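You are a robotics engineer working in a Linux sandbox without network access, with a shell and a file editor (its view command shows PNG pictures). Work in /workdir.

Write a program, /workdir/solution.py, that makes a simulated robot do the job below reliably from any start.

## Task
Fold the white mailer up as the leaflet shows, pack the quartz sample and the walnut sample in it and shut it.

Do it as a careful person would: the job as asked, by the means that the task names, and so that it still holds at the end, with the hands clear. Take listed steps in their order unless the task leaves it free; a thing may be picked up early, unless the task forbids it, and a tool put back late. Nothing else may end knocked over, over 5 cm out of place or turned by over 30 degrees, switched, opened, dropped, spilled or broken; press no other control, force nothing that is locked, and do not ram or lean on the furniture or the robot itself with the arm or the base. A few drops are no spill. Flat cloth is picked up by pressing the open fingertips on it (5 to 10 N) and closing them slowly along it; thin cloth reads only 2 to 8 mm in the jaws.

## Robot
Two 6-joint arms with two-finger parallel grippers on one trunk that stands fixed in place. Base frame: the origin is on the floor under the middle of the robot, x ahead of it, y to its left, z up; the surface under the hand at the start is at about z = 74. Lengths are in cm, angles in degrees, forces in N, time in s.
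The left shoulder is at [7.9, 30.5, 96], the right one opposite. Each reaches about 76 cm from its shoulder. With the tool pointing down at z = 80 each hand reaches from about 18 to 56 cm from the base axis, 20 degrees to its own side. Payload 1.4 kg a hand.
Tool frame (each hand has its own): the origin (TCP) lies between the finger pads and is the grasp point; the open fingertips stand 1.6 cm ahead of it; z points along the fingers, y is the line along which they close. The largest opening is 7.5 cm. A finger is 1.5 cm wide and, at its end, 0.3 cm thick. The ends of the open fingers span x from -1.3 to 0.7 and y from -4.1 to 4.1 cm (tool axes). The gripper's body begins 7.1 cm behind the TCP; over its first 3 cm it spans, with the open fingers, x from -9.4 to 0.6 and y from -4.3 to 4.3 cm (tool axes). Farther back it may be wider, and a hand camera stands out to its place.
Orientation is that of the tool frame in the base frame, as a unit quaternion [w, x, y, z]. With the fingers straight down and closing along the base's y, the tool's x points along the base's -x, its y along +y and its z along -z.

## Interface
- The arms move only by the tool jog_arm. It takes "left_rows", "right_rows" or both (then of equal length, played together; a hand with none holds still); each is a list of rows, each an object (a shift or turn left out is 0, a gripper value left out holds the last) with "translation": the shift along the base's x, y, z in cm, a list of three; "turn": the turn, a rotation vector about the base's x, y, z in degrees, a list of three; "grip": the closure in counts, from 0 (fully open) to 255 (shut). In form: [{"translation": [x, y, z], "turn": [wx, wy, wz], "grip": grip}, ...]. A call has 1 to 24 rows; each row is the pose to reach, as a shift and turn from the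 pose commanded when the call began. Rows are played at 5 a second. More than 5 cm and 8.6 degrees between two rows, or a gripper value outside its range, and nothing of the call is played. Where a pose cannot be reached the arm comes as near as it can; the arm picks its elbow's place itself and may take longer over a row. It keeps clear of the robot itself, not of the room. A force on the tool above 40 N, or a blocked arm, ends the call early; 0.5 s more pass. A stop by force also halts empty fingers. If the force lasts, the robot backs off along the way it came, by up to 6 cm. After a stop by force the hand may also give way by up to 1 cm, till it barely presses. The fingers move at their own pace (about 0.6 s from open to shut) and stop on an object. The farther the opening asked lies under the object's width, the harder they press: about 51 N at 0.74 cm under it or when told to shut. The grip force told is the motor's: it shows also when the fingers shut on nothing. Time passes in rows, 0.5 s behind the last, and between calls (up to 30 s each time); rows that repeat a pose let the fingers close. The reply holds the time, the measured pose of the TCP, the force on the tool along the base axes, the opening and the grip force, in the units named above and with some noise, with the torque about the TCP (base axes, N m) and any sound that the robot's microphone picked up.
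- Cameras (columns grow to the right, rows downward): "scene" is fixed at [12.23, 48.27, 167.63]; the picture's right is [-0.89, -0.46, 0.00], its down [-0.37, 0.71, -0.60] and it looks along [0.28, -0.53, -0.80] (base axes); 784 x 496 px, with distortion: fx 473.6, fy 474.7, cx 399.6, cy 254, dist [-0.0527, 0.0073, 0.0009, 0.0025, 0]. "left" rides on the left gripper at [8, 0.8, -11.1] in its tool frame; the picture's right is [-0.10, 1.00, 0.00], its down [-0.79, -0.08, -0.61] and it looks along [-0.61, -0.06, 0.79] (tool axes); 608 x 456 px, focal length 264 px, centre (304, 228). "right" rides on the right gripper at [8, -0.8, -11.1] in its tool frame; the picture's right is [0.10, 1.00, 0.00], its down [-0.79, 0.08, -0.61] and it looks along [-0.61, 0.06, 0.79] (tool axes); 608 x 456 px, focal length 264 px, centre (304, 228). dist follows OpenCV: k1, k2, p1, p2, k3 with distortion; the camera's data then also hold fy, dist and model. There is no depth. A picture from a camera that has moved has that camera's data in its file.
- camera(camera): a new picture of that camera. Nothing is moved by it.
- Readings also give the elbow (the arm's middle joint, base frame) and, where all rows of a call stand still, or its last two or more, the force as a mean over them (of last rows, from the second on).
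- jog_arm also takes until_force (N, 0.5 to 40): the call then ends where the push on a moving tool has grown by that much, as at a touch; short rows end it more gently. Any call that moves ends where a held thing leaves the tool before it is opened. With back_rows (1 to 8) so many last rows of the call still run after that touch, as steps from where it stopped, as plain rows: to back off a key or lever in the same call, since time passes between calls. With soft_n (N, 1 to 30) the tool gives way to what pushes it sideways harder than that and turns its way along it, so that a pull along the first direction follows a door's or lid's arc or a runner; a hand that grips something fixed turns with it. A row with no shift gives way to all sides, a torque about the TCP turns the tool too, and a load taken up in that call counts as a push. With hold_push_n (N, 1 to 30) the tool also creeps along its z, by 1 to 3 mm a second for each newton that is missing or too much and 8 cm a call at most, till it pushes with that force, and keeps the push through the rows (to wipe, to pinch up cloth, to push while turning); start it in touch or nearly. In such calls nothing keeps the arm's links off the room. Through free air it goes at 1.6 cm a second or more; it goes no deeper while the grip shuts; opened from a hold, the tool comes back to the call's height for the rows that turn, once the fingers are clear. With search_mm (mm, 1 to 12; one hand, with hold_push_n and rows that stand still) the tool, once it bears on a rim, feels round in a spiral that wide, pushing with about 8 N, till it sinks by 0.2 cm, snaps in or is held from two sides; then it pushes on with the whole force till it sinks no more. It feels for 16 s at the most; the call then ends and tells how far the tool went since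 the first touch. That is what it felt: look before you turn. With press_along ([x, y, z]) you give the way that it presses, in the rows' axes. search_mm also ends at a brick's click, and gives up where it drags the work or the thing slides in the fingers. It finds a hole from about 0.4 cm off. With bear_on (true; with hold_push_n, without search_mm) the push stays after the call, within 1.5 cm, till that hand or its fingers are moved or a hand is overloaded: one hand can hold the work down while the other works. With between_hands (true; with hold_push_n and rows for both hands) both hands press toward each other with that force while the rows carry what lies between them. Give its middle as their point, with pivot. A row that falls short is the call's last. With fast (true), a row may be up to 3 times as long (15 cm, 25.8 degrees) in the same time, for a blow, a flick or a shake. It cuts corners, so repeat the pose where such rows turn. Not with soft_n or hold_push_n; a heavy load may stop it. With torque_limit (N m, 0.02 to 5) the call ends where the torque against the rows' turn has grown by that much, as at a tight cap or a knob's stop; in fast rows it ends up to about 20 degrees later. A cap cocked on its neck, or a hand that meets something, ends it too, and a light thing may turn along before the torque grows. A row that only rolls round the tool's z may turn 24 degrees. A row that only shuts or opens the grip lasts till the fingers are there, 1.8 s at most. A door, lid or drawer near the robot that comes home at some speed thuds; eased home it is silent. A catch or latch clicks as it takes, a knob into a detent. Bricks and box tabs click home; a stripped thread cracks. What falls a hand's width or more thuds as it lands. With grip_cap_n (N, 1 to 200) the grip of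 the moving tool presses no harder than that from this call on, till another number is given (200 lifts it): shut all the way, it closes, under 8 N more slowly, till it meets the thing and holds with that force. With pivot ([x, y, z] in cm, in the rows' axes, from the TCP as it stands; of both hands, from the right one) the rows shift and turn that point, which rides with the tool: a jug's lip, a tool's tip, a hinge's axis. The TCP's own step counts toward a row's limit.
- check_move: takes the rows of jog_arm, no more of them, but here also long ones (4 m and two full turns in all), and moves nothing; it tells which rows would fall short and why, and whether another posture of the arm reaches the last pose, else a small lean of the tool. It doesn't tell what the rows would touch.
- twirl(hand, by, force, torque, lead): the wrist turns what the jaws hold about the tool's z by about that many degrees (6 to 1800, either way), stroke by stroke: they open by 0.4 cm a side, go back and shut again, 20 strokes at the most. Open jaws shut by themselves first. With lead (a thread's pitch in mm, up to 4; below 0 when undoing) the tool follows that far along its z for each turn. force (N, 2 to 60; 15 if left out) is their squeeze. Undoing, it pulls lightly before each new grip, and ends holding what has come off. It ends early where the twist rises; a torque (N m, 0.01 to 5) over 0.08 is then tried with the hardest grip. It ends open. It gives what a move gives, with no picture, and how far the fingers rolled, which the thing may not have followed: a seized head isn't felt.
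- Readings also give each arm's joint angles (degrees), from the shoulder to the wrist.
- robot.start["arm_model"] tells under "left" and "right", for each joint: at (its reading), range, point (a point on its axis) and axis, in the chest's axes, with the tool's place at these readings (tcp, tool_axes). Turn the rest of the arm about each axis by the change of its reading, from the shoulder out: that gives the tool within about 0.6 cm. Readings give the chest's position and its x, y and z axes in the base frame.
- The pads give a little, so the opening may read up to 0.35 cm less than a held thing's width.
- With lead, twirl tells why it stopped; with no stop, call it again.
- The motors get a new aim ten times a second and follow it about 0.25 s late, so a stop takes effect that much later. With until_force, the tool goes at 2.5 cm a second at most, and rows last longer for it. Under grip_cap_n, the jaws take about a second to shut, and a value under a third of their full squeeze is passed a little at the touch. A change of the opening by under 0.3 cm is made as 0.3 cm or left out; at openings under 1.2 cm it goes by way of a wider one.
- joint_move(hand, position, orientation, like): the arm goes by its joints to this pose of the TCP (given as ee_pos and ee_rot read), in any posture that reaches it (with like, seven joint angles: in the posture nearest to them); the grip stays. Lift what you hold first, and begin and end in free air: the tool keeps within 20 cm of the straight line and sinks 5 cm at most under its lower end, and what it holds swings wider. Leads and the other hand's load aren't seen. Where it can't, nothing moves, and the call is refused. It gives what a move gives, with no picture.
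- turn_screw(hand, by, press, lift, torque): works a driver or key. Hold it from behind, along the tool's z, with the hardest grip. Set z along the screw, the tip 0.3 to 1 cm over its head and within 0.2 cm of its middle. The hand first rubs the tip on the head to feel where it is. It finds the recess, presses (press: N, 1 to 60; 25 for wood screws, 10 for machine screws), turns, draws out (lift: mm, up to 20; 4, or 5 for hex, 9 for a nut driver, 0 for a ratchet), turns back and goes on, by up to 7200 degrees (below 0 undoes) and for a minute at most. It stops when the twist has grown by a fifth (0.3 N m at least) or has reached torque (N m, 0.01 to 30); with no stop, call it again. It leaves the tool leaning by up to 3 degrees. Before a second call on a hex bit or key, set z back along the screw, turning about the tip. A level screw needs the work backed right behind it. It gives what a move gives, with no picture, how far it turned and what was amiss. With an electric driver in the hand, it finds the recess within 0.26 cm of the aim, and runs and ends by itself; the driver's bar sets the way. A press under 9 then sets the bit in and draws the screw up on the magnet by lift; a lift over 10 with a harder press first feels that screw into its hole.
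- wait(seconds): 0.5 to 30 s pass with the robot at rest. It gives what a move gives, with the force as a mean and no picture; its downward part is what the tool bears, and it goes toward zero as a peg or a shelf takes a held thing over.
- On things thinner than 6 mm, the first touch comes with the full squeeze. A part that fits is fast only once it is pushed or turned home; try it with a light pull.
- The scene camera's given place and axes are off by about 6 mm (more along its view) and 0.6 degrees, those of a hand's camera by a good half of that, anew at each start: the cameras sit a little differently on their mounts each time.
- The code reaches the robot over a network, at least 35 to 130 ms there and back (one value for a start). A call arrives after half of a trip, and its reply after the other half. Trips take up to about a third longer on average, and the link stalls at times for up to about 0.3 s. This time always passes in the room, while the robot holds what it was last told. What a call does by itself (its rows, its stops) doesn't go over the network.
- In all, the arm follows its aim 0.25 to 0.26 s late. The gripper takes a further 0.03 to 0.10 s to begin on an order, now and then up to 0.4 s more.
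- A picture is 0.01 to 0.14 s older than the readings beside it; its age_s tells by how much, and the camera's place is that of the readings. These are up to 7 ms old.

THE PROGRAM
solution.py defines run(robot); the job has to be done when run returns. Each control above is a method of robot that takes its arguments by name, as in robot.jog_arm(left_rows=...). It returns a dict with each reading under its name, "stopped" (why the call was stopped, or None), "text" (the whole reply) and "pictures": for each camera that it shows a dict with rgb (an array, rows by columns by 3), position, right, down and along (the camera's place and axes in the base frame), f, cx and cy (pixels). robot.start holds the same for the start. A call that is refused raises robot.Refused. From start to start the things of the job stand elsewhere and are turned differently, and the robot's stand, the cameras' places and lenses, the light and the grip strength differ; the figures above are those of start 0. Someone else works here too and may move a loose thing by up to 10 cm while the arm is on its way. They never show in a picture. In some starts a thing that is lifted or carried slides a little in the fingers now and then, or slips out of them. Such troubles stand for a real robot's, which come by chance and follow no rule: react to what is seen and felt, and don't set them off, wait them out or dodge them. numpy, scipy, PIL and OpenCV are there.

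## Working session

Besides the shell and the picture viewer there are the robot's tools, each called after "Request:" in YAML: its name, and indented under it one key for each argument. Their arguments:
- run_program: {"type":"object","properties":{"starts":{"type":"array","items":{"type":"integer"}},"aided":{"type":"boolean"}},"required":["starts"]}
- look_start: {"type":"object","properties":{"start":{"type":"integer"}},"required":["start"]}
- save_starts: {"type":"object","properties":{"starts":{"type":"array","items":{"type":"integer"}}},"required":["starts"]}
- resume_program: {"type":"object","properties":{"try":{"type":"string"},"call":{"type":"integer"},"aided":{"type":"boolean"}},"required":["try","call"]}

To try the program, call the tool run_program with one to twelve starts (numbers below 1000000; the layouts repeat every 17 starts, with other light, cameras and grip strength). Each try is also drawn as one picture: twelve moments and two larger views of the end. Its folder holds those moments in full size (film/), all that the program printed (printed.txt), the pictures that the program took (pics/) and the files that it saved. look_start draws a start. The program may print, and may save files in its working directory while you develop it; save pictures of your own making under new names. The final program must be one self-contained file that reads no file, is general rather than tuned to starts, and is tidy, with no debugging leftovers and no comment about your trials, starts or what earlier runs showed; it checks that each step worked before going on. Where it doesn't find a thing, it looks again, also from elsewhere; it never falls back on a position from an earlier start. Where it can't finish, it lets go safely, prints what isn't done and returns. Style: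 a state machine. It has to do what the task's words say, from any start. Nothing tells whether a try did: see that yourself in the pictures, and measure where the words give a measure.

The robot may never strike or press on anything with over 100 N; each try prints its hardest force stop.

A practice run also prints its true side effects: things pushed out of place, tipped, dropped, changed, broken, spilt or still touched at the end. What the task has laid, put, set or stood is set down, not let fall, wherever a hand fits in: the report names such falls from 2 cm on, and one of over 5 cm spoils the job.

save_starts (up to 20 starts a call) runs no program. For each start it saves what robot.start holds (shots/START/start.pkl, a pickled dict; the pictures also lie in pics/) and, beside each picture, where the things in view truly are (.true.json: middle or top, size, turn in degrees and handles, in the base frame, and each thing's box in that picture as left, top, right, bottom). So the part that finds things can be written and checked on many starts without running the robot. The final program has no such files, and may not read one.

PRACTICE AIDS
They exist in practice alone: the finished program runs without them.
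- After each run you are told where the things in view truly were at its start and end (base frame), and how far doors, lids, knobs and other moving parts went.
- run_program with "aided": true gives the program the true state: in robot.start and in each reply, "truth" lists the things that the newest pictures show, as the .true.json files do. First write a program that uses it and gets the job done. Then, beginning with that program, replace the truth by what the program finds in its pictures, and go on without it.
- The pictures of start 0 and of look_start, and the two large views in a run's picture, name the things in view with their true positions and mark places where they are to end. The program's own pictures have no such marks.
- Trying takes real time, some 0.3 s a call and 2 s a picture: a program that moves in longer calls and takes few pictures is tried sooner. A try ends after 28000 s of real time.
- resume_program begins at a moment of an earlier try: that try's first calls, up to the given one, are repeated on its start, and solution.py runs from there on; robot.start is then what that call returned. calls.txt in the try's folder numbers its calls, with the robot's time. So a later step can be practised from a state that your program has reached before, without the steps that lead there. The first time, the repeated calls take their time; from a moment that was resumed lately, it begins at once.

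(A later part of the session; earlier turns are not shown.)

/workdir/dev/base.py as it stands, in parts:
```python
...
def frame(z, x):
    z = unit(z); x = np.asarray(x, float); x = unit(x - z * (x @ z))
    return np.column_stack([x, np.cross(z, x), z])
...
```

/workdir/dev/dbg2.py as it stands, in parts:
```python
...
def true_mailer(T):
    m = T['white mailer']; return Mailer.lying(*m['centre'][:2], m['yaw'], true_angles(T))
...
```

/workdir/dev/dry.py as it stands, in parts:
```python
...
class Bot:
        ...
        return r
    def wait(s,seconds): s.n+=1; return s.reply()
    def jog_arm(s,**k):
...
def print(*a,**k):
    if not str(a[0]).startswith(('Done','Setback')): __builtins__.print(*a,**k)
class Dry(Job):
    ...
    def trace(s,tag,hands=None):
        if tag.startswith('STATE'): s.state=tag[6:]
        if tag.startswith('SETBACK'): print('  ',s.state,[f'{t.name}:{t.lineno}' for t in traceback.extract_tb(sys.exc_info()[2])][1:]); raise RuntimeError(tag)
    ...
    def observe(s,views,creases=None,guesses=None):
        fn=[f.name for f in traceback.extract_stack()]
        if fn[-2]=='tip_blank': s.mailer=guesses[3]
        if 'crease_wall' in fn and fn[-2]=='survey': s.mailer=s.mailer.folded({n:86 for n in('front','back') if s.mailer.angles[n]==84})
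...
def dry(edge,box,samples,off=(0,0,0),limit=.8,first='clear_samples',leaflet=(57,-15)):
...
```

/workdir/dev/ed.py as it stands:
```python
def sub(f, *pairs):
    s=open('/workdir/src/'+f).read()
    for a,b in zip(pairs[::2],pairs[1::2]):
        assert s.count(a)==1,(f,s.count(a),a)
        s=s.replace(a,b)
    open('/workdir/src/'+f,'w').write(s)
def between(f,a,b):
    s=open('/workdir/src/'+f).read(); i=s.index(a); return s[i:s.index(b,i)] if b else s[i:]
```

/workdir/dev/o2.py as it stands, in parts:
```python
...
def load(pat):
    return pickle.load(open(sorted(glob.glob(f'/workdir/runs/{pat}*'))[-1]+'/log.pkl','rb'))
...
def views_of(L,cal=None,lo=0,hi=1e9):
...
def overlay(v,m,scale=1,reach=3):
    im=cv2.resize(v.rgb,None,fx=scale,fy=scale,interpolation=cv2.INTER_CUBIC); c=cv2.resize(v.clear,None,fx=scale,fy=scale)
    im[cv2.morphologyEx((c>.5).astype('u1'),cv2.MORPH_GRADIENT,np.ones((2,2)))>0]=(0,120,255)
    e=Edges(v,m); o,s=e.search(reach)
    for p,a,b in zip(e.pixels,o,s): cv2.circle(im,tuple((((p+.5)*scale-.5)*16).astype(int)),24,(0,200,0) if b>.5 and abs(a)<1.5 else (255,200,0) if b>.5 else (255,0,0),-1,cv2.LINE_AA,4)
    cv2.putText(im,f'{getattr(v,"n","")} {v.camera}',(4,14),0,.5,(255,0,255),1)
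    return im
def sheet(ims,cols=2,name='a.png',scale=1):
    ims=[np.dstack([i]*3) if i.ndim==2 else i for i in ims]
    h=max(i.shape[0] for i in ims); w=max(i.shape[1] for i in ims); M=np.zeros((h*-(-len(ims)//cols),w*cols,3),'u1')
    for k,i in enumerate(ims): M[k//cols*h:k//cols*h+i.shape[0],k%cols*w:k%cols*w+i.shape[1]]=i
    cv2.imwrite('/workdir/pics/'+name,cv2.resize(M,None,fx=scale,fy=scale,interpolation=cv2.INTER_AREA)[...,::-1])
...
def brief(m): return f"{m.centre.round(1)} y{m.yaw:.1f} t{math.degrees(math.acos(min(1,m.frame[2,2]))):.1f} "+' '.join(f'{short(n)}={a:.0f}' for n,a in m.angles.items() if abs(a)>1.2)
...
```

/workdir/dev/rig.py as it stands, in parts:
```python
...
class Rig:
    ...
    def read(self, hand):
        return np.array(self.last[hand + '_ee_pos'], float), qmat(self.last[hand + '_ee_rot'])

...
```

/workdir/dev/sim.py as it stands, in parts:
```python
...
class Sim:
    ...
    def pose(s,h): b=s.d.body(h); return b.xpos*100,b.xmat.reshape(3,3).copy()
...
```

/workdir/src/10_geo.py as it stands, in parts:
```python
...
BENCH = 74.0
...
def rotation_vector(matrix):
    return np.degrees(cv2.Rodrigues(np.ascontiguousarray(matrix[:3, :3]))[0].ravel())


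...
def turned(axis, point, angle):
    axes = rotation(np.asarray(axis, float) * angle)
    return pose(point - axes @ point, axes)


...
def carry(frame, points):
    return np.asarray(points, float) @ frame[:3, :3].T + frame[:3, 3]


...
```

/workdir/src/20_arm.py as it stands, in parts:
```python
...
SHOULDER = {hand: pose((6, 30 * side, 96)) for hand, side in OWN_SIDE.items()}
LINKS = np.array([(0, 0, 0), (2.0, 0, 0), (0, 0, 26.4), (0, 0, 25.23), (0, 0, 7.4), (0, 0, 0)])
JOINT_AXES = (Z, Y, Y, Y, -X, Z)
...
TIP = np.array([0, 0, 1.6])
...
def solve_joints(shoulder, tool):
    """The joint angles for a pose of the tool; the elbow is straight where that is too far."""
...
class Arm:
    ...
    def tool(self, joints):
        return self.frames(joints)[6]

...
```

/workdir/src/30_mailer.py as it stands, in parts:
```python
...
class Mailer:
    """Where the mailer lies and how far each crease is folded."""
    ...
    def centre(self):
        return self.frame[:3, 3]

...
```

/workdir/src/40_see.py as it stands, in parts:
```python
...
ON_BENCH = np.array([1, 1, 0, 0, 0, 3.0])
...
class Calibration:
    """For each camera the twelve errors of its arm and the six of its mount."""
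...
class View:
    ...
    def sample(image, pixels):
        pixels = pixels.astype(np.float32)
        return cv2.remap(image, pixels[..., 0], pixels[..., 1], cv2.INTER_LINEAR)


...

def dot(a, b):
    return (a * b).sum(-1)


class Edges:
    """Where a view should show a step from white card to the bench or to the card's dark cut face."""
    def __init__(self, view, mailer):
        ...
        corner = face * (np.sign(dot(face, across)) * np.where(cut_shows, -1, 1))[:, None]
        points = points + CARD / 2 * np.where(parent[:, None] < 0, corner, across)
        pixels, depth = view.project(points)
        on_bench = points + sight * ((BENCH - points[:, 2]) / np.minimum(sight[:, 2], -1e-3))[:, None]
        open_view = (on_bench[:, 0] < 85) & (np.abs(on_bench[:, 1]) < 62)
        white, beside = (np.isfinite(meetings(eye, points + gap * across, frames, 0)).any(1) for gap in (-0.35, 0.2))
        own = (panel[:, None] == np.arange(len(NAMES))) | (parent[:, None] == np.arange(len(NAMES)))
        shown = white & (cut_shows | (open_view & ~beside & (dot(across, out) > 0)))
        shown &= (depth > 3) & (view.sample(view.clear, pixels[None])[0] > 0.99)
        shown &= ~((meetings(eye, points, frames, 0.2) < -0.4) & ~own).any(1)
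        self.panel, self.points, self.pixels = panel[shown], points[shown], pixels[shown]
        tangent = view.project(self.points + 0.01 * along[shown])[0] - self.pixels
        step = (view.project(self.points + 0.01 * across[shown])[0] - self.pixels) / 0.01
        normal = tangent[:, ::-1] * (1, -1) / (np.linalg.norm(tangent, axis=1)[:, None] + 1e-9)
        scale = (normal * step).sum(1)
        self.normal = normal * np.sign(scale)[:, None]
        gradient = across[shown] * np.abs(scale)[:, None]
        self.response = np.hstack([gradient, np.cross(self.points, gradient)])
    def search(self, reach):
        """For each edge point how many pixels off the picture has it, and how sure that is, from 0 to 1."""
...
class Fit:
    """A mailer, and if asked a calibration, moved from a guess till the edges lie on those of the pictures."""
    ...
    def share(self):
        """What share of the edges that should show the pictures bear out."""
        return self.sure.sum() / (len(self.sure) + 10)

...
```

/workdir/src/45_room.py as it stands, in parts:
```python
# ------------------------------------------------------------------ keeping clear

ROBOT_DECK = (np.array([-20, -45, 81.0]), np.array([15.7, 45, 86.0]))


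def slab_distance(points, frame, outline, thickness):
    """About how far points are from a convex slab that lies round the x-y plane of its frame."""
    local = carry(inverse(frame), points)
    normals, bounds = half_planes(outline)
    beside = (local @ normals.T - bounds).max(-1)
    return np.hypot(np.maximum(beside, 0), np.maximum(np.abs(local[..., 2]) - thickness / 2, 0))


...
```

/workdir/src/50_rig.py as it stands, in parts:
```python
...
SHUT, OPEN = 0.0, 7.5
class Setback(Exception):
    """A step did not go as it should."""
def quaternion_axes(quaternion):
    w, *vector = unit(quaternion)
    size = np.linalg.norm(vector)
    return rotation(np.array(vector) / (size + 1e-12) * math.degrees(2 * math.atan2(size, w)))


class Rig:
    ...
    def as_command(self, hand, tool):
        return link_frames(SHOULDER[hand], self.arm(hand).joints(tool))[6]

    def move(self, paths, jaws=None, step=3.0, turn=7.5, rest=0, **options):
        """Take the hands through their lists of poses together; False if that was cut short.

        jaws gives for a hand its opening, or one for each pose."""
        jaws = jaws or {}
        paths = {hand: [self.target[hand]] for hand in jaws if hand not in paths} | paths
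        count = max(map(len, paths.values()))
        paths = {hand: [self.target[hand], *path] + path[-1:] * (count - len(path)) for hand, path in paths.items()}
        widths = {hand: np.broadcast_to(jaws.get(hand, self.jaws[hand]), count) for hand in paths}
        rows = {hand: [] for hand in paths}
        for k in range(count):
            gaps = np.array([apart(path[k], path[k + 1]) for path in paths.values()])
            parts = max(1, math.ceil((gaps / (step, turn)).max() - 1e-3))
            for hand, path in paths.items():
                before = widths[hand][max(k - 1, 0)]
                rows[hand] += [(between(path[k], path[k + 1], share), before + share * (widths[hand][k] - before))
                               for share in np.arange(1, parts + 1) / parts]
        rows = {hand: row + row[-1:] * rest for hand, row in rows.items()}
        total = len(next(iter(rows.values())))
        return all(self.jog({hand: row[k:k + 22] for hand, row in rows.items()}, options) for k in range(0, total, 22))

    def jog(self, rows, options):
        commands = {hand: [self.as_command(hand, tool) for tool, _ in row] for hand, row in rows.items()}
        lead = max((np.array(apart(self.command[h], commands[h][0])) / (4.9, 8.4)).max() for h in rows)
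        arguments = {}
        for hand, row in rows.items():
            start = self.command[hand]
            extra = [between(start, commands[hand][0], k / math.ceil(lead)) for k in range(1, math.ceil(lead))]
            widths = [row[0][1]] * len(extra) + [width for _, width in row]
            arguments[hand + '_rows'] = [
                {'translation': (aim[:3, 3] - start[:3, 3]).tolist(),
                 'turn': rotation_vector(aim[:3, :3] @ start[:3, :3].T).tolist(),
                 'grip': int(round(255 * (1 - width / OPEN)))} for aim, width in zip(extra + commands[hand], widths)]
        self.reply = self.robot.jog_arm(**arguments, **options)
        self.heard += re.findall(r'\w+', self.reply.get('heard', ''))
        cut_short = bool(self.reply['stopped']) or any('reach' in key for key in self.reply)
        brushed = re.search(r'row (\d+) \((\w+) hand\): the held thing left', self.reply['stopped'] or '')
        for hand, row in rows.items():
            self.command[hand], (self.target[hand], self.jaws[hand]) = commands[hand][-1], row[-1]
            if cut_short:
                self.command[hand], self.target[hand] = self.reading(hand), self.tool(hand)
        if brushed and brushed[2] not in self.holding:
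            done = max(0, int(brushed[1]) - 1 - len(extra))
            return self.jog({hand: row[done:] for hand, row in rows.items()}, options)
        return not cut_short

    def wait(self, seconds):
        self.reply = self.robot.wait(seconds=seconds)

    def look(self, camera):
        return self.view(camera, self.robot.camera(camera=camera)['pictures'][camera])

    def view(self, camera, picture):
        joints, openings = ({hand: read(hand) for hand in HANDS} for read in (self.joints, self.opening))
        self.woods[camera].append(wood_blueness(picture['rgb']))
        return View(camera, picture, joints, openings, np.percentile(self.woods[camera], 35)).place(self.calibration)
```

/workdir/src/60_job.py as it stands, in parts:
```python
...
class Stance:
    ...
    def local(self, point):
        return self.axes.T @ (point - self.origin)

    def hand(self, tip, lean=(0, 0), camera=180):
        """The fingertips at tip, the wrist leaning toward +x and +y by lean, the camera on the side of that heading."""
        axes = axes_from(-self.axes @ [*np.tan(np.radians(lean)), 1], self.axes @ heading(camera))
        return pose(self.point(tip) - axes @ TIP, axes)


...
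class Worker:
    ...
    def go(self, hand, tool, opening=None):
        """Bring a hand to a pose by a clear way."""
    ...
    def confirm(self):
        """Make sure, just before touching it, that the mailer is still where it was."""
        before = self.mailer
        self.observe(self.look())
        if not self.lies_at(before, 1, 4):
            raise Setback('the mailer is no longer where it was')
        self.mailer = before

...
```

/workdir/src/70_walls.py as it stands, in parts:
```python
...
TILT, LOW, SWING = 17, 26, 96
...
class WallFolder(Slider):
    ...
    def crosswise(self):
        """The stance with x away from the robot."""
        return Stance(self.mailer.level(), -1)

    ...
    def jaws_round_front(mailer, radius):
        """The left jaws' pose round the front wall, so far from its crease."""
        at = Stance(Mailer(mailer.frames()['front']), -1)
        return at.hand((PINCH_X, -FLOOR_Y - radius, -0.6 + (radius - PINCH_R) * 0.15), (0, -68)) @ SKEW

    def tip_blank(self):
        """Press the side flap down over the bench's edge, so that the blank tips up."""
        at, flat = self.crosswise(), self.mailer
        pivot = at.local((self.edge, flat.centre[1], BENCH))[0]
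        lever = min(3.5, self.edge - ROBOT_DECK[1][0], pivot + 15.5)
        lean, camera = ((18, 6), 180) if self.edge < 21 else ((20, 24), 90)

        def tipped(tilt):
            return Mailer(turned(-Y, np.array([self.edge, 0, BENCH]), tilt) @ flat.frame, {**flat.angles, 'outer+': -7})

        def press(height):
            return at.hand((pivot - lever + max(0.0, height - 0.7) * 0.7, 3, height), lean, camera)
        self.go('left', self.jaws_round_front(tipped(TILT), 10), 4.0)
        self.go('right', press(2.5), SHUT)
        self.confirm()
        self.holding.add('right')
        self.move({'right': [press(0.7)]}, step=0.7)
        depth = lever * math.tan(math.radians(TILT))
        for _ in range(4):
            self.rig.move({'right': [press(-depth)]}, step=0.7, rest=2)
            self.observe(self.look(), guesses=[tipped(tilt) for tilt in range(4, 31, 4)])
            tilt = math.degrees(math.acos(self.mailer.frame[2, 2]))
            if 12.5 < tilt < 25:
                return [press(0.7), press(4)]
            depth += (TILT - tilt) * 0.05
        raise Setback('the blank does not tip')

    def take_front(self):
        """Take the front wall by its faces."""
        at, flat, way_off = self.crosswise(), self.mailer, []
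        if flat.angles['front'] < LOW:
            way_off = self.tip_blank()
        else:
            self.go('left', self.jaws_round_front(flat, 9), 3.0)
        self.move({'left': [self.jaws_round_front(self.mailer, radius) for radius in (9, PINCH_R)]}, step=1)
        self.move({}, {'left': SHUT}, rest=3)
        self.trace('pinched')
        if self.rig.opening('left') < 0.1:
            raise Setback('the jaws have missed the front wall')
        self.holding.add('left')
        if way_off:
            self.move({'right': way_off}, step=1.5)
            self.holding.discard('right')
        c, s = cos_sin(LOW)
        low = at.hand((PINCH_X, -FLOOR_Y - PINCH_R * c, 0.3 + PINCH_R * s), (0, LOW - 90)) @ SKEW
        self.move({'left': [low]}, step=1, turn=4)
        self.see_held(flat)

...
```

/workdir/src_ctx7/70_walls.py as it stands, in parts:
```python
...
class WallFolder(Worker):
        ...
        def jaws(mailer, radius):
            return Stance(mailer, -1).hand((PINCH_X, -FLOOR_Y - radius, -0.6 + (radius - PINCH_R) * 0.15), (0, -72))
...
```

```bash
cd /workdir; python - <<'E'
exec(open('dev/o2.py').read())
L=load('059')
for e in L:
    if e['kind']=='check_move':
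        print(e['reply'].keys()); print(e['reply']['text'][:600]); break
k=0
for e in L:
    if e['kind']=='check_move' and 'short' in e['reply']['text']:
        print({a:b for a,b in e['reply'].items() if a!='pictures'}); k+=1
        if k>1: break
for e in L:
    if e['kind']=='check_move' and 'would fall short' not in e['reply']['text']:
        print({a:b for a,b in e['reply'].items() if a!='pictures'}); break
E
grep -n "" runs/058_start19/out.txt | sed -n 1,60p | cut -c1-200
```

```text
dict_keys(['stopped', 'text', 'right hand would fall short', 'truth', 'pictures'])
right hand would fall short: row 1, 2, 3, 4, 5, 6, 7, 8, 9, 10, 11, 12, 13, 14, 15, 16, 17, 18, 19, 20, 21, 22, 23, 24 (row 1: joint 4 at its end (1 is at the shoulder); short by 0.7 cm and 2.0 degrees; no clear posture reaches the last pose from here)
{'stopped': None, 'text': 'right hand would fall short: row 1, 2, 3, 4, 5, 6, 7, 8, 9, 10, 11, 12, 13, 14, 15, 16, 17, 18, 19, 20, 21, 22, 23, 24 (row 1: joint 4 at its end (1 is at the shoulder); short by 0.7 cm and 2.0 degrees; no clear posture reaches the last pose from here)', 'right hand would fall short': 'row 1, 2, 3, 4, 5, 6, 7, 8, 9, 10, 11, 12, 13, 14, 15, 16, 17, 18, 19, 20, 21, 22, 23, 24 (row 1: joint 4 at its end (1 is at the shoulder); short by 0.7 cm and 2.0 degrees; no clear posture reaches the last pose from here)', 'truth': [{'name': 'white mailer', 'centre': [53.5, 13.6, 74.1], 'size': [19.6, 11.3, 0.3], 'yaw': 126.0, 'tilt': 0, 'foot_top_z': [74.0, 74.3]}, {'name': 'quartz sample', 'centre': [28.4, 30.8, 74.9], 'size': [10.0, 5.0, 1.8], 'yaw': 176.0, 'tilt': 0, 'foot_top_z': [74.0, 75.8]}, {'name': 'white mailer inside', 'top': [53.2, 13.4, 74.3], 'size': [15.2, 8.6], 'yaw': 126.0}, {'name': 'walnut sample', 'centre': [45.6, -16.3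, 74.9], 'size': [10.0, 5.0, 1.8], 'yaw': 115.0, 'tilt': 0, 'foot_top_z': [74.0, 75.8]}, {'name': 'white mailer tuck flap', 'centre': [32.8, -1.7, 74.1], 'handles': [[31.2, -2.9, 74.1]], 'moves': 'turns', 'axis': [-0.59, 0.8, 0.0], 'pivot': [35.1, 0.0, 74.1], 'now': -0.0, 'shut_open': [90.0, 0.0]}, {'name': 'white mailer lid', 'centre': [39.5, 3.2, 74.1], 'moves': 'turns', 'axis': [-0.59, 0.8, 0.0], 'pivot': [43.9, 6.5, 74.1], 'now': -0.0, 'shut_open': [90.0, 0.0]}, {'name': 'white mailer right lid wing', 'centre': [32.9, 12.1, 74.1], 'handles': [[30.7, 13.3, 74.1]], 'moves': 'turns', 'axis': [0.8, 0.59, 0.0], 'pivot': [34.5, 10.3, 74.1], 'now': 0.0, 'shut_open': [90.0, 0.0]}, {'name': 'white mailer left lid wing', 'centre': [46.0, -5.6, 74.1], 'handles': [[46.5, -8.2, 74.1]], 'moves': 'turns', 'axis': [-0.8, -0.59, 0.0], 'pivot': [44.8, -3.7, 74.1], 'now': 0.0, 'shut_open': [90.0, 0.0]}, {'name': 'white mailer back wall', 'centre': [46.4, 8.4, 74.1], 'moves': 'turns', 'axis': [-0.59, 0.8, 0.0], 'pivot': [49.0, 10.3, 74.1], 'now': -0.0, 'shut_open': [90.0, 0.0]}, {'name': 'white mailer right back ear', 'centre': [39.5, 18.1, 74.1], 'handles': [[38.6, 19.9, 74.1]], 'moves': 'turns', 'axis': [0.8, 0.59, 0.0], 'pivot': [40.8, 16.0, 74.1], 'now': 0.0, 'shut_open': [90.0, 0.0]}, {'name': 'white mailer left back ear', 'centre': [53.7, -1.2, 74.1], 'handles': [[55.2, -2.5, 74.1]], 'moves': 'turns', 'axis': [-0.8, -0.59, 0.0], 'pivot': [52.0, 0.7, 74.1], 'now': 0.0, 'shut_open': [90.0, 0.0]}, {'name': 'white mailer right inner wall', 'centre': [41.7, 29.6, 74.1], 'handles': [[40.3, 31.5, 74.1]], 'moves': 'turns', 'axis': [0.8, 0.59, 0.0], 'pivot': [43.6, 27.1, 74.1], 'now': 0.0, 'shut_open': [90.0, 0.0]}, {'name': 'white mailer right outer wall', 'centre': [45.8, 24.1, 74.1], 'moves':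 'turns', 'axis': [0.8, 0.59, 0.0], 'pivot': [47.7, 21.5, 74.1], 'now': -0.0, 'shut_open': [90.0, 0.0]}, {'name': 'white mailer left outer wall', 'centre': [61.3, 3.1, 74.1], 'moves': 'turns', 'axis': [-0.8, -0.59, 0.0], 'pivot': [59.4, 5.7, 74.1], 'now': -0.0, 'shut_open': [90.0, 0.0]}, {'name': 'white mailer right wall top', 'centre': [43.8, 26.9, 74.1], 'moves': 'turns', 'axis': [0.8, 0.59, 0.0], 'pivot': [44.0, 26.6, 74.1], 'now': 0.0, 'shut_open': [90.0, 0.0]}, {'name': 'white mailer left wall top', 'centre': [63.3, 0.3, 74.1], 'moves': 'turns', 'axis': [-0.8, -0.59, 0.0], 'pivot': [63.1, 0.6, 74.1], 'now': 0.0, 'shut_open': [90.0, 0.0]}]}
{'stopped': None, 'text': "right hand would fall short: row 2, 3, 4, 5, 6, 7, 8, 9, 10, 11, 12, 13, 14, 15, 16, 17, 18, 19, 20, 21, 22, 23, 24 (row 2: the arm would meet the robot's body; short by 1.6 cm and 0.0 degrees; no clear posture reaches the last pose from here)", 'right hand would fall short': "row 2, 3, 4, 5, 6, 7, 8, 9, 10, 11, 12, 13, 14, 15, 16, 17, 18, 19, 20, 21, 22, 23, 24 (row 2: the arm would meet the robot's body; short by 1.6 cm and 0.0 degrees; no clear posture reaches the last pose from here)", 'truth': [{'name': 'white mailer', 'centre': [53.5, 13.6, 74.1], 'size': [19.6, 11.3, 0.3], 'yaw': 126.0, 'tilt': 0, 'foot_top_z': [74.0, 74.3]}, {'name': 'quartz sample', 'centre': [28.4, 30.8, 74.9], 'size': [10.0, 5.0, 1.8], 'yaw': 176.0, 'tilt': 0, 'foot_top_z': [74.0, 75.8]}, {'name': 'white mailer inside', 'top': [53.2, 13.4, 74.3], 'size': [15.2, 8.6], 'yaw': 126.0}, {'name': 'walnut sample', 'centre': [45.6, -16.3, 74.9], 'size': [10.0, 5.0, 1.8], 'yaw': 115.0, 'tilt': 0, 'foot_top_z': [74.0, 75.8]}, {'name': 'white mailer tuck flap', 'centre': [32.8, -1.7, 74.1], 'handles': [[31.2, -2.9, 74.1]], 'moves': 'turns',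 'axis': [-0.59, 0.8, 0.0], 'pivot': [35.1, 0.0, 74.1], 'now': -0.0, 'shut_open': [90.0, 0.0]}, {'name': 'white mailer lid', 'centre': [39.5, 3.2, 74.1], 'moves': 'turns', 'axis': [-0.59, 0.8, 0.0], 'pivot': [43.9, 6.5, 74.1], 'now': -0.0, 'shut_open': [90.0, 0.0]}, {'name': 'white mailer right lid wing', 'centre': [32.9, 12.1, 74.1], 'handles': [[30.7, 13.3, 74.1]], 'moves': 'turns', 'axis': [0.8, 0.59, 0.0], 'pivot': [34.5, 10.3, 74.1], 'now': 0.0, 'shut_open': [90.0, 0.0]}, {'name': 'white mailer left lid wing', 'centre': [46.0, -5.6, 74.1], 'handles': [[46.5, -8.2, 74.1]], 'moves': 'turns', 'axis': [-0.8, -0.59, 0.0], 'pivot': [44.8, -3.7, 74.1], 'now': 0.0, 'shut_open': [90.0, 0.0]}, {'name': 'white mailer back wall', 'centre': [46.4, 8.4, 74.1], 'moves': 'turns', 'axis': [-0.59, 0.8, 0.0], 'pivot': [49.0, 10.3, 74.1], 'now': -0.0, 'shut_open': [90.0, 0.0]}, {'name': 'white mailer right back ear', 'centre': [39.5, 18.1, 74.1], 'handles': [[38.6, 19.9, 74.1]], 'moves': 'turns', 'axis': [0.8, 0.59, 0.0], 'pivot': [40.8, 16.0, 74.1], 'now': 0.0, 'shut_open': [90.0, 0.0]}, {'name': 'white mailer left back ear', 'centre': [53.7, -1.2, 74.1], 'handles': [[55.2, -2.5, 74.1]], 'moves': 'turns', 'axis': [-0.8, -0.59, 0.0], 'pivot': [52.0, 0.7, 74.1], 'now': 0.0, 'shut_open': [90.0, 0.0]}, {'name': 'white mailer right inner wall', 'centre': [41.7, 29.6, 74.1], 'handles': [[40.3, 31.5, 74.1]], 'moves': 'turns', 'axis': [0.8, 0.59, 0.0], 'pivot': [43.6, 27.1, 74.1], 'now': 0.0, 'shut_open': [90.0, 0.0]}, {'name': 'white mailer right outer wall', 'centre': [45.8, 24.1, 74.1], 'moves': 'turns', 'axis': [0.8, 0.59, 0.0], 'pivot': [47.7, 21.5, 74.1], 'now': -0.0, 'shut_open': [90.0, 0.0]}, {'name': 'white mailer left outer wall', 'centre': [61.3, 3.1, 74.1], 'moves': 'turns', 'axis':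 [-0.8, -0.59, 0.0], 'pivot': [59.4, 5.7, 74.1], 'now': -0.0, 'shut_open': [90.0, 0.0]}, {'name': 'white mailer right wall top', 'centre': [43.8, 26.9, 74.1], 'moves': 'turns', 'axis': [0.8, 0.59, 0.0], 'pivot': [44.0, 26.6, 74.1], 'now': 0.0, 'shut_open': [90.0, 0.0]}, {'name': 'white mailer left wall top', 'centre': [63.3, 0.3, 74.1], 'moves': 'turns', 'axis': [-0.8, -0.59, 0.0], 'pivot': [63.1, 0.6, 74.1], 'now': 0.0, 'shut_open': [90.0, 0.0]}]}
1:[0 t=0 w0.0] *explore: [53.5, 13.6, 74.1] y126.0 t0 
2:SAVE 0
3:      seen [53.5 13.5 74.2] y126.3 t0  (0.95 of 1830)
4:[51 t=95] seen: [53.5, 13.6, 74.1] y126.0 t0 
5:[51 t=95] samples [(array([28, 30.5]), 0), (array([45.5, -17]), 112)] edge 18.3: [53.5, 13.6, 74.1] y126.0 t0 
6:[51 t=95 w4.6] *clear_samples: [53.5, 13.6, 74.1] y126.0 t0 
7:SAVE 51
8:[55 t=106] taken: [53.5, 13.6, 74.1] y126.0 t0  | l s[0.1 0 -0] F[1 -1 4] o5.02
9:     q[28.4, 30.4] in[28.3 10.4 0.8] t0 w[45.6, -16.4] in[-19.6 24 0.8] t0
10:[57 t=112] down: [53.5, 13.6, 74.1] y126.0 t0  | l s[-0.1 -0.1 -0.2] F[2 1 3] o5.0
11:     q[45.8, 49.7] in[33.7 -15 0.8] t1 w[45.6, -16.4] in[-19.6 24 0.8] t0
12:[63 t=122] taken: [53.5, 13.6, 74.1] y126.0 t0  | r s[0.2 0.1 -0.2] F[-2 -0 0] o4.91
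13:     q[45.8, 49.7] in[33.7 -15 0.8] t0 w[45.3, -16.4] in[-19.5 24.3 0.8] t0
14:[65 t=128] down: [53.5, 13.6, 74.1] y126.0 t0  | r s[0 -0.1 -0.4] F[-2 2 11] o4.91
15:     q[45.8, 49.7] in[33.7 -15 0.8] t0 w[30.1, -49.5] in[-37.3 56 0.8] t0
16:[67 t=132 w6.6] *drag_blank: [53.5, 13.6, 74.1] y126.0 t0 
17:SAVE 67
18:      seen [53.5 13.5 74.2] y126.3 t0  (0.93 of 475)
19:[73 t=144] seen: [53.5, 13.6, 74.1] y126.0 t0 
20:[76 t=156] pressed: [53.5, 13.6, 74.2] y126.0 t0  | l s[0 -0 -0.5] F[-2 -0 6] o0.0 | r s[0.1 0 -0.4] F[-4 -2 6] o0.0
21:[77 t=158] short [array([-3.02, -0.0248, -0]), array([-2.62, -1.26, -0])]: [44.7, 10.5, 74.2] y125.0 t0  | l s[-3 -0 -0.5] F[6 2 10] o0.0 | r s[-2.6 -1.3 -0.5] F[5 1 9] o0.0
22:[78 t=160] short [array([-0.149, 0.49, -0]), array([-0.152, -0.462, -0])]: [42.2, 10.0, 74.1] y126.0 t0  | l s[-3.2 0.5 -0.5] F[5 0 10] o0.0 | r s[-2.8 -1.7 -0.5] F[6 2 8] o0.0
23:      seen [42 9.9 74.2] y126.0 t0  (0.95 of 449)
24:[84 t=169] seen: [42.1, 10.0, 74.2] y126.0 t0 
25:[87 t=180] pressed: [42.1, 10.0, 74.2] y126.0 t0  | l s[0.1 0.1 -0.4] F[-4 1 8] o0.0 | r s[0 0 -0.5] F[1 -1 12] o0.0
26:[88 t=183] short [array([-3.24, 0.176, -0]), array([2.48, 0.699, -0])]: [40.8, 12.1, 74.2] y159.0 t0  | l s[-3.2 0.2 -0.5] F[5 1 8] o0.0 | r s[2.5 0.7 -0.4] F[-2 0 10] o0.0
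27:[89 t=185] short [array([-0.106, 0.395, -0]), array([-0.697, -0.502, -0])]: [40.0, 12.9, 74.2] y169.0 t0  | l s[-3.3 0.6 -0.5] F[4 0 10] o0.0 | r s[1.8 0.2 -0.4] F[-7 -1 7] o0.0
28:[90 t=187] short [array([-0.0719, 0.282, -0]), array([-0.7, -0.484, -0])]: [40.0, 12.9, 74.2] y169.0 t0  | l s[-3.4 0.9 -0.5] F[4 -1 10] o0.0 | r s[1.1 -0.3 -0.5] F[1 3 6] o0.0
29:[91 t=188] short [array([0.0406, 0.136, -0]), array([-0.664, -0.458, -0])]: [40.0, 12.9, 74.1] y169.0 t0  | l s[-3.4 1 -0.5] F[5 -2 8] o0.0 | r s[0.4 -0.7 -0.4] F[1 2 9] o0.0
30:      seen [39.9 12.8 74.2] y169.3 t0  (0.94 of 446)
31:[98 t=198] seen: [40.0, 12.9, 74.2] y169.0 t0 
32:[101 t=208] pressed: [40.0, 12.9, 74.2] y169.0 t0  | l s[0.1 0 -0.5] F[-2 0 7] o0.0 | r s[0.1 -0.1 -0.5] F[-0 -1 9] o0.0
33:[102 t=212] short [array([-2.58, 0.546, -0]), array([-1.55, 0.652, -0])]: [33.2, 17.4, 74.2] y177.0 t0  | l s[-2.6 0.5 -0.5] F[3 -2 6] o0.0 | r s[-1.6 0.7 -0.4] F[3 -3 10] o0.0
34:[103 t=214] short [array([-0.46, -0.198, -0]), array([-0.134, -0.227, -0])]: [31.7, 18.0, 74.2] y178.0 t0  | l s[-3 0.3 -0.5] F[4 -1 10] o0.0 | r s[-1.7 0.4 -0.5] F[5 -3 10] o0.0
35:      seen [31.7 17.9 74.2] y177.8 t0  (0.79 of 430)
36:[109 t=222] seen: [31.7, 18.0, 74.2] y178.0 t0 
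37:[112 t=232] pressed: [31.7, 18.0, 74.2] y178.0 t0  | l s[0.1 0 -0.4] F[-2 2 14] o0.0 | r s[0.1 0.1 -0.4] F[-2 -1 10] o0.0
38:[113 t=233] short [array([-2.14, 0.262, -0]), array([-0.414, 0.263, -0])]: [31.7, 18.0, 74.2] y178.0 t0  | l s[-2.1 0.3 -0.4] F[3 -0 17] o0.0 | r s[-0.4 0.3 -0.4] F[4 -2 13] o0.0
39:[114 t=235] short [array([-1.34, 0.143, -0]), array([-0.259, 0.128, -0])]: [31.4, 18.1, 74.2] y179.0 t0  | l s[-3.5 0.4 -0.5] F[6 -1 8] o0.0 | r s[-0.7 0.4 -0.4] F[3 -1 11] o0.0
40:[115 t=236] short [array([0.258, -0.0417, -0]), array([-0.0135, -0.103, -0])]: [30.5, 18.2, 74.2] y-180.0 t0  | l s[-3.2 0.4 -0.5] F[4 -0 6] o0.0 | r s[-0.7 0.3 -0.4] F[2 -2 10] o0.0
41:      seen [30.4 18.1 74.2] y-179.5 t0  (0.75 of 424)
42:[121 t=245] seen: [30.5, 18.2, 74.2] y-179.0 t0 
43:[121 t=245 w13.9] *take_front: [30.5, 18.2, 74.2] y-179.0 t0 
44:SAVE 121
45:   ! 123  {'right hand out of reach, approached as far as the arm can': "row 12 (row 12: the arm would meet the robot's body; short by 0.8 cm and 1.0 degrees)"}
46:* ['take_front:1473', 'tip_blank:1457', 'go:993', 'move:997']
47:[123 t=254 w14.2] *SETBACK a move was cut short: [30.5, 18.2, 74.2] y-179.0 t0  | l s[0.1 0 0.1] F[-1 -0 1] o4.0 | r s[0 0 0] F[-1 -3 1] o0.0
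48:      seen [30.4 18.1 74.2] y-179.6 t0  (0.77 of 478)
49:[133 t=268] seen: [30.5, 18.2, 74.2] y-179.0 t0 
50:[133 t=268 w14.8] *drag_blank: [30.5, 18.2, 74.2] y-179.0 t0 
51:SAVE 133
52:      seen [30.4 18.1 74.2] y-179.5 t0  (0.78 of 473)
53:[138 t=277] seen: [30.5, 18.2, 74.2] y-179.0 t0 
54:[138 t=277 w15.3] *take_front: [30.5, 18.2, 74.2] y-179.0 t0 
55:SAVE 138
56:   ! 140  {'right hand out of reach, approached as far as the arm can': "row 11 (row 11: the arm would meet the robot's body; short by 1.3 cm and 2.0 degrees)"}
57:* ['take_front:1473', 'tip_blank:1457', 'go:993', 'move:997']
58:[140 t=286 w15.6] *SETBACK a move was cut short: [30.5, 18.2, 74.2] y-179.0 t0  | l s[0.1 0 0.1] F[0 0 0] o4.0 | r s[0 0 0] F[-4 -6 1] o0.0
59:      seen [30.4 18.1 74.2] y-179.6 t0  (0.78 of 477)
60:[150 t=299] seen: [30.5, 18.2, 74.2] y-179.0 t0 
```

```bash
cd /workdir; cat dev/ed.py; ls runs/058_start19 | head -30; head -5 runs/058_start19/calls.txt | cut -c1-300; python - <<'E'
exec(open('dev/o2.py').read())
for run in ('058_start19','060_start19','054_start10'):
    L=load(run)
    for e in L:
        r=e['reply']
        if e['kind']=='jog_arm' and (any('reach' in k for k in r) or (run[:3]=='054' and e['n']<17)):
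            T=pose(r['right_ee_pos'],quaternion_axes(r['right_ee_rot'])); cal=Calibration(np.array(e['before']['errors']))
            q=solve_joints(SHOULDER['right'],T); true=cal.arms['right'].tool(q)
            print(run,e['n'],'read tip',carry(T,TIP),'true tip',carry(true,TIP),'z',T[:3,2],'q',q.round(),[v[:70] for k,v in r.items() if 'reach' in k])
E
```

```text
def sub(f, *pairs):
    s=open('/workdir/src/'+f).read()
    for a,b in zip(pairs[::2],pairs[1::2]):
        assert s.count(a)==1,(f,s.count(a),a)
        s=s.replace(a,b)
    open('/workdir/src/'+f,'w').write(s)
def between(f,a,b):
    s=open('/workdir/src/'+f).read(); i=s.index(a); return s[i:s.index(b,i)] if b else s[i:]
calls.txt
film
film.png
log.pkl
out.txt
pics
printed.txt
solution.py
state0.txt
state121.txt
state133.txt
state138.txt
state150.txt
state155.txt
state167.txt
state172.txt
state51.txt
state67.txt
1 3.1 s jog_arm
2 6.7 s jog_arm
3 6.8 s camera
4 6.9 s camera
5 10.0 s jog_arm
058_start19 123 read tip [15.7 15.3 77.1] true tip [16.2 14.7 76.5] z [-0.551 0.188 -0.813] q [66 68 36 79 35 -22] ["row 12 (row 12: the arm would meet the robot's body; short by 0.8 cm a"]
058_start19 140 read tip [15.7 15.6 77.2] true tip [16.3 15 76.6] z [-0.544 0.199 -0.815] q [67 67 37 78 35 -21] ["row 11 (row 11: the arm would meet the robot's body; short by 1.3 cm a"]
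058_start19 157 read tip [15.9 15.1 77.5] true tip [16.4 14.5 76.9] z [-0.536 0.199 -0.82] q [66 65 40 77 35 -21] ["row 11 (row 11: the arm would meet the robot's body; short by 1.6 cm a"]
058_start19 174 read tip [15.8 15.2 77.2] true tip [16.3 14.7 76.6] z [-0.539 0.197 -0.819] q [66 66 39 78 35 -21] ["row 11 (row 11: the arm would meet the robot's body; short by 1.4 cm a"]
060_start19 8 read tip [16.3 15.6 76.6] true tip [16.7 14.9 76.1] z [-0.309 0.114 -0.944] q [65 60 52 70 19 64] ["row 2 (row 2: the arm would meet the robot's body; short by 0.3 cm and"]
060_start19 30 read tip [16.3 15.7 76.7] true tip [16.7 15 76.1] z [-0.31 0.123 -0.943] q [65 60 52 69 19 65] ["row 2 (row 2: the arm would meet the robot's body; short by 0.7 cm and"]
054_start10 3 read tip [31.2 2.28 94.9] true tip [31 1.64 94.4] z [0.03 0.267 -0.963] q [52 25 63 79 8 -38] []
054_start10 4 read tip [15.8 15.3 76.4] true tip [16.2 14.3 76] z [-0.544 0.173 -0.821] q [67 69 35 80 35 -25] []
054_start10 8 read tip [15.6 15.3 74.1] true tip [16 14.3 73.7] z [-0.556 0.172 -0.813] q [67 71 36 77 35 -25] []
054_start10 12 read tip [15.4 15.2 73.6] true tip [15.9 14.2 73.3] z [-0.562 0.17 -0.81] q [67 72 36 77 36 -25] []
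054_start10 16 read tip [15.4 15.2 73.6] true tip [15.8 14.3 73.3] z [-0.564 0.169 -0.808] q [67 72 35 77 36 -25] []
```

```bash
cd /workdir; python - <<'E'
exec(open('dev/ed.py').read())
sub('45_room.py','''ROBOT_DECK = (np.array([-20, -45, 81.0]), np.array([15.7, 45, 86.0]))


def slab_distance''','''def slab_distance''','''# ------------------------------------------------------------------ keeping clear

def''','''# ------------------------------------------------------------------ keeping clear

def''')
sub('20_arm.py','''LINKS = np.array''','''ROBOT_DECK = (np.array([-20, -45, 81.0]), np.array([15.7, 45, 86.0]))
LINKS = np.array''')
sub('40_see.py','''def dot(a, b):''','''def behind_deck(eye, points):
    """Which points the robot's own deck hides from an eye."""
    near, far = np.sort([(corner - eye) / (points - eye + 1e-9) for corner in (ROBOT_DECK[0] - 0.5, ROBOT_DECK[1] + 0.5)], 0)
    return near.max(1).clip(0, None) < far.min(1).clip(None, 1)


def dot(a, b):''','''        shown &= (depth > 3) & (view.sample(view.clear, pixels[None])[0] > 0.99)
''','''        shown &= (depth > 3) & (view.sample(view.clear, pixels[None])[0] > 0.99) & ~behind_deck(eye, points)
''')
sub('50_rig.py','''            arguments[hand + '_rows'] = [
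                {'translation': (aim[:3, 3] - start[:3, 3]).tolist(),
                 'turn': rotation_vector(aim[:3, :3] @ start[:3, :3].T).tolist(),
                 'grip': int(round(255 * (1 - width / OPEN)))} for aim, width in zip(extra + commands[hand], widths)]
''','''            arguments[hand + '_rows'] = [self.as_row(hand, *aim) for aim in zip(extra + commands[hand], widths)]
''','''    def move(self, paths, jaws=None, step''','''    def as_row(self, hand, command, opening):
        start = self.command[hand]
        return {'translation': (command[:3, 3] - start[:3, 3]).tolist(),
                'turn': rotation_vector(command[:3, :3] @ start[:3, :3].T).tolist(),
                'grip': int(round(255 * (1 - opening / OPEN)))}

    def reachable(self, hand, path):
        """How many poses of a path the robot would take a hand through before it falls short."""
        rows = [self.as_row(hand, self.as_command(hand, tool), self.jaws[hand]) for tool in path]
        short = re.search(r'would fall short: rows? (\\d+)', self.robot.check_move(**{hand + '_rows': rows})['text'])
        return int(short[1]) - 1 if short else len(path)

    def move(self, paths, jaws=None, step''')
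old=between('70_walls.py','    def tip_blank','    def take_front')
sub('70_walls.py',old,'''    def tip_blank(self):
        """Press the side flap down as far beyond the bench's edge as the robot allows, so that the blank tips up."""
        at, flat = self.crosswise(), self.mailer
        pivot = at.local((self.edge, flat.centre[1], BENCH))[0]

        def tipped(tilt):
            return Mailer(turned(-Y, np.array([self.edge, 0, BENCH]), tilt) @ flat.frame, {**flat.angles, 'outer+': -7})

        def press(lever, height):
            tip = (pivot - lever + max(0.0, height - 0.7) * 0.7, 3, height)
            return at.hand(tip, (35, 12) if self.edge < 21 else (20, 24), 90)
        levers = np.linspace(1.3, min(3.7, pivot + 15.7), 12)
        self.go('left', self.jaws_round_front(tipped(TILT), 10), 4.0)
        self.go('right', press(levers[0], 2.5), SHUT)
        count = self.rig.reachable('right', [press(lever, height) for lever in levers for height in (0.7, -1.2)])
        lever = levers[max(0, count // 2 - 2)]
        self.trace(f'*lever {lever:.1f} {count}', ())
        self.confirm()
        self.holding.add('right')
        self.rig.move({'right': [press(lever, 0.7)]}, step=0.7)
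        depth = lever * math.tan(math.radians(TILT))
        for _ in range(6):
            self.rig.move({'right': [press(lever, -depth)]}, step=0.7, rest=2)
            self.observe(self.look(), guesses=[tipped(tilt) for tilt in range(4, 31, 4)])
            tilt = math.degrees(math.acos(min(1.0, self.mailer.frame[2, 2])))
            if 12.5 < tilt < 25:
                return [press(lever - 0.2, 0.7), press(lever - 0.2, 4)]
            depth = min(2.5, depth + (TILT - tilt) * lever * 0.018)
        raise Setback('the blank does not tip')

''')
s=open('dev/dry.py').read()
s=s.replace("    def wait(s,seconds)","    def check_move(s,**k): return {'text':''}\n    def wait(s,seconds)")
open('dev/dry.py','w').write(s)
E
head -8 src/45_room.py
python - <<'E'
exec(open('/workdir/dev/o2.py').read())
L=load('060_start19'); cal=Calibration(np.array(L[3]['before']['errors']))
V=views_of(L,cal,4,8); T=true_mailer(V[0].truth)
f=Fit(V,T,cal,ON_BENCH,{}); print(brief(f.mailer),f.share(),len(f.sure))
for v in V:
    s=Edges(v,f.mailer).search(2)[1]; print(v.camera,s.mean(),len(s))
sheet([overlay(v,f.mailer) for v in V],2)
E
./r.sh 058_start19 121 take_front "MAXSB=2; UNTIL='raise_back'"
```

```text
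# ------------------------------------------------------------------ keeping clear

def slab_distance(points, frame, outline, thickness):
    """About how far points are from a convex slab that lies round the x-y plane of its frame."""
    local = carry(inverse(frame), points)
    normals, bounds = half_planes(outline)
    beside = (local @ normals.T - bounds).max(-1)
    return np.hypot(np.maximum(beside, 0), np.maximum(np.abs(local[..., 2]) - thickness / 2, 0))
[30.3 18.3 74.2] y-179.5 t0.0  0.9144964791711543 197
left 0.9151996352965689 79
right 1.0 14
scene 0.9903846153846154 104
058_start19 call 121
```

View /workdir/pics/a.png

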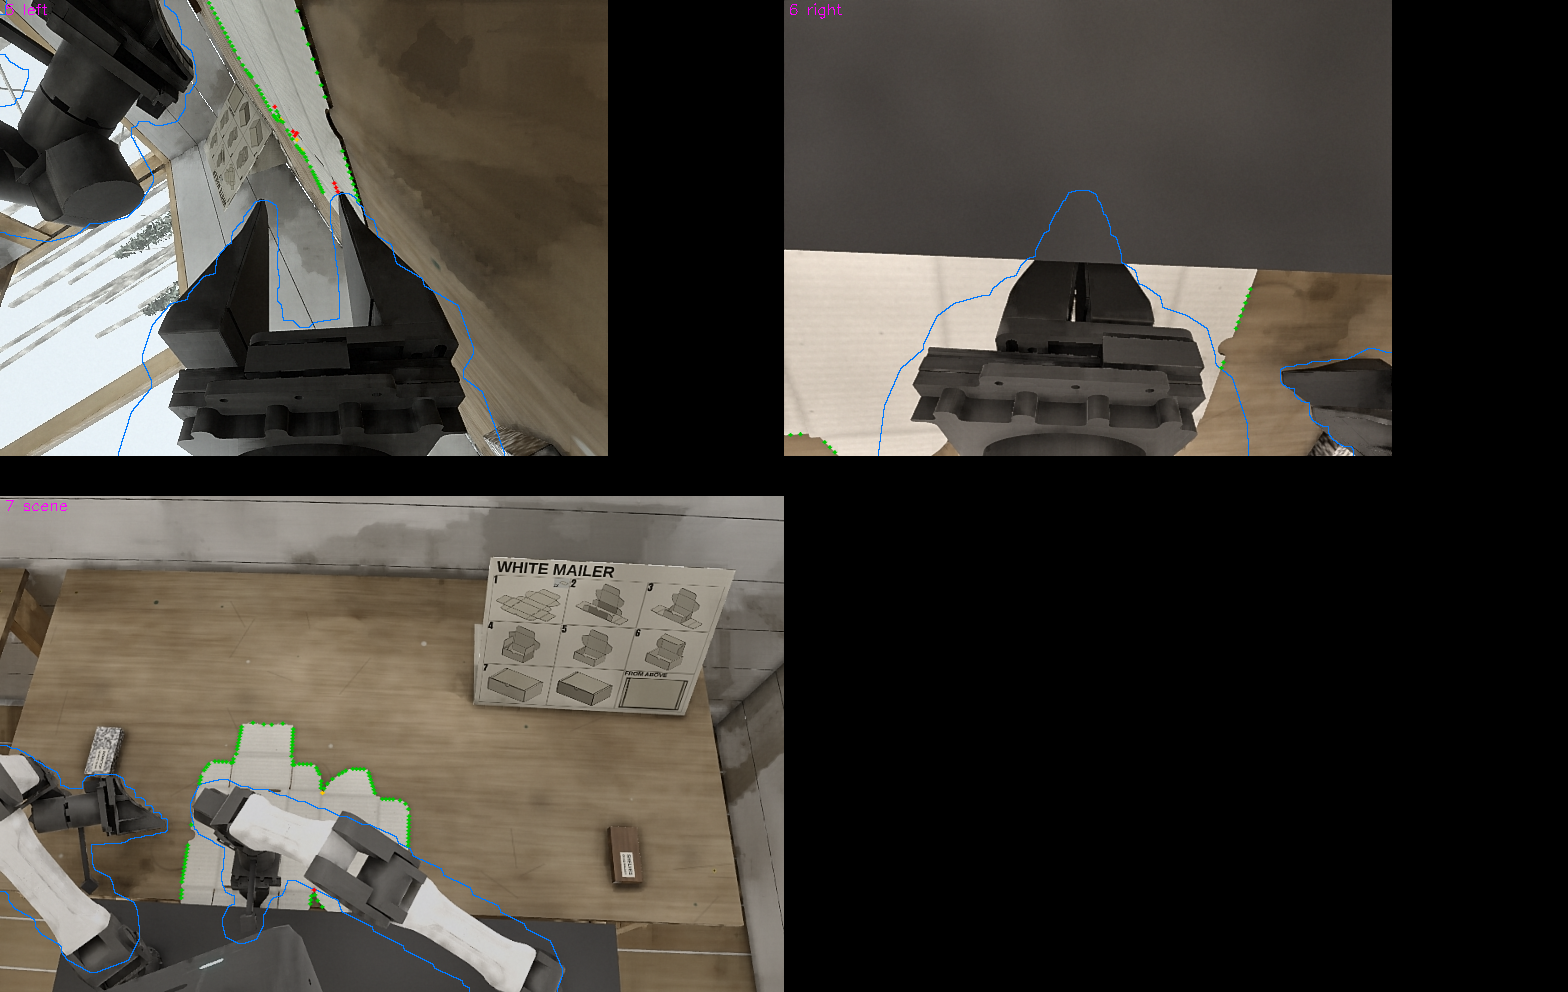

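Request:
resume_program:
  try: "058_start19"
  call: 121
  aided: true

```text
start 19: the program ran to its end; ended at 309 s after 43 calls; force stops 0; side effects: sample mailer front is still touched; picture: runs/061_start19/film.png
truly, at the start (base frame, cm): white mailer middle [53.5, 13.6, 74.1], turned 126.0 degrees; quartz sample middle [28.4, 30.8, 74.9], turned 176.0 degrees; white mailer inside top [53.2, 13.4, 74.3], turned 126.0 degrees; walnut sample middle [45.6, -16.4, 74.9], turned 115.0 degrees; white mailer right back ear middle [39.5, 18.1, 74.1], turned to 0.0 degrees (shut 90.0, open 0.0); white mailer right inner wall middle [41.7, 29.6, 74.1], turned to 0.0 degrees (shut 90.0, open 0.0); white mailer right wall top middle [43.8, 26.9, 74.1], turned to 0.0 degrees (shut 90.0, open 0.0); white mailer right lid wing middle [32.9, 12.1, 74.1], turned to 0.0 degrees (shut 90.0, open 0.0); white mailer right outer wall middle [45.8, 24.1, 74.1], turned to -0.0 degrees (shut 90.0, open 0.0); white mailer right front ear middle [53.4, 28.4, 74.1], turned to -0.0 degrees (shut 90.0, open 0.0); white mailer back wall middle [46.4, 8.4, 74.1], turned to -0.0 degrees (shut 90.0, open 0.0); white mailer lid middle [39.5, 3.2, 74.1], turned to -0.0 degrees (shut 90.0, open 0.0); white mailer tuck flap middle [32.8, -1.7, 74.1], turned to -0.0 degrees (shut 90.0, open 0.0); white mailer front wall middle [60.6, 18.8, 74.1], turned to 0.0 degrees (shut 90.0, open 0.0); white mailer left lid wing middle [46.0, -5.7, 74.1], turned to 0.0 degrees (shut 90.0, open 0.0); mailer leaflet middle [68.8, -43.4, 87.3], turned -91.0 degrees
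truly, at the end (base frame, cm): white mailer middle [41.3, 11.4, 74.7], turned -178.0 degrees; quartz sample middle [45.8, 49.7, 74.9], turned 178.0 degrees; white mailer inside top [41.3, 11.0, 74.8], turned -178.0 degrees; walnut sample middle [30.1, -49.5, 74.9], turned -179.0 degrees; white mailer front wall middle [41.0, 19.9, 76.5], turned to 18.5 degrees (shut 90.0, open 0.0); white mailer tuck flap middle [41.9, -9.7, 86.8], turned to 0.0 degrees (shut 90.0, open 0.0); white mailer left front ear middle [53.0, 20.2, 76.4], turned to 0.0 degrees (shut 90.0, open 0.0); white mailer right front ear middle [29.0, 19.4, 76.4], turned to 0.1 degrees (shut 90.0, open 0.0); white mailer lid middle [41.7, -3.3, 81.6], turned to 0.5 degrees (shut 90.0, open 0.0); white mailer left outer wall middle [54.3, 11.9, 74.7], turned to 0.7 degrees (shut 90.0, open 0.0); white mailer left lid wing middle [52.8, -3.0, 81.6], turned to 0.2 degrees (shut 90.0, open 0.0); white mailer right outer wall middle [28.3, 11.0, 74.7], turned to 0.8 degrees (shut 90.0, open 0.0); white mailer back wall middle [41.5, 3.4, 76.1], turned to 44.1 degrees (shut 90.0, open 0.0); white mailer left wall top middle [57.8, 12.0, 74.8], turned to -0.0 degrees (shut 90.0, open 0.0); white mailer right lid wing middle [30.7, -3.7, 81.6], turned to 1.3 degrees (shut 90.0, open 0.0); white mailer right wall top middle [24.8, 10.9, 74.8], turned to 0.1 degrees (shut 90.0, open 0.0)
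truly, parts that move: white mailer right back ear turns from 90 (shut) to 0 (open) degrees: 0 at the start, 0 to 1.3 on the way, 1.3 at the end; white mailer right inner wall turns from 90 (shut) to 0 (open) degrees: 0 at the start, 0 to 0 on the way, 0 at the end; white mailer right wall top turns from 90 (shut) to 0 (open) degrees: 0 at the start, 0 to 0.1 on the way, 0.1 at the end; white mailer right lid wing turns from 90 (shut) to 0 (open) degrees: 0 at the start, 0 to 1.3 on the way, 1.3 at the end; white mailer right outer wall turns from 90 (shut) to 0 (open) degrees: -0 at the start, -8.5 to 0.9 on the way, 0.8 at the end; white mailer right front ear turns from 90 (shut) to 0 (open) degrees: -0 at the start, -0 to 0.1 on the way, 0.1 at the end; white mailer back wall turns from 90 (shut) to 0 (open) degrees: -0 at the start, -1 to 92.5 on the way, 44.1 at the end; white mailer lid turns from 90 (shut) to 0 (open) degrees: -0 at the start, -0.1 to 0.7 on the way, 0.5 at the end
```

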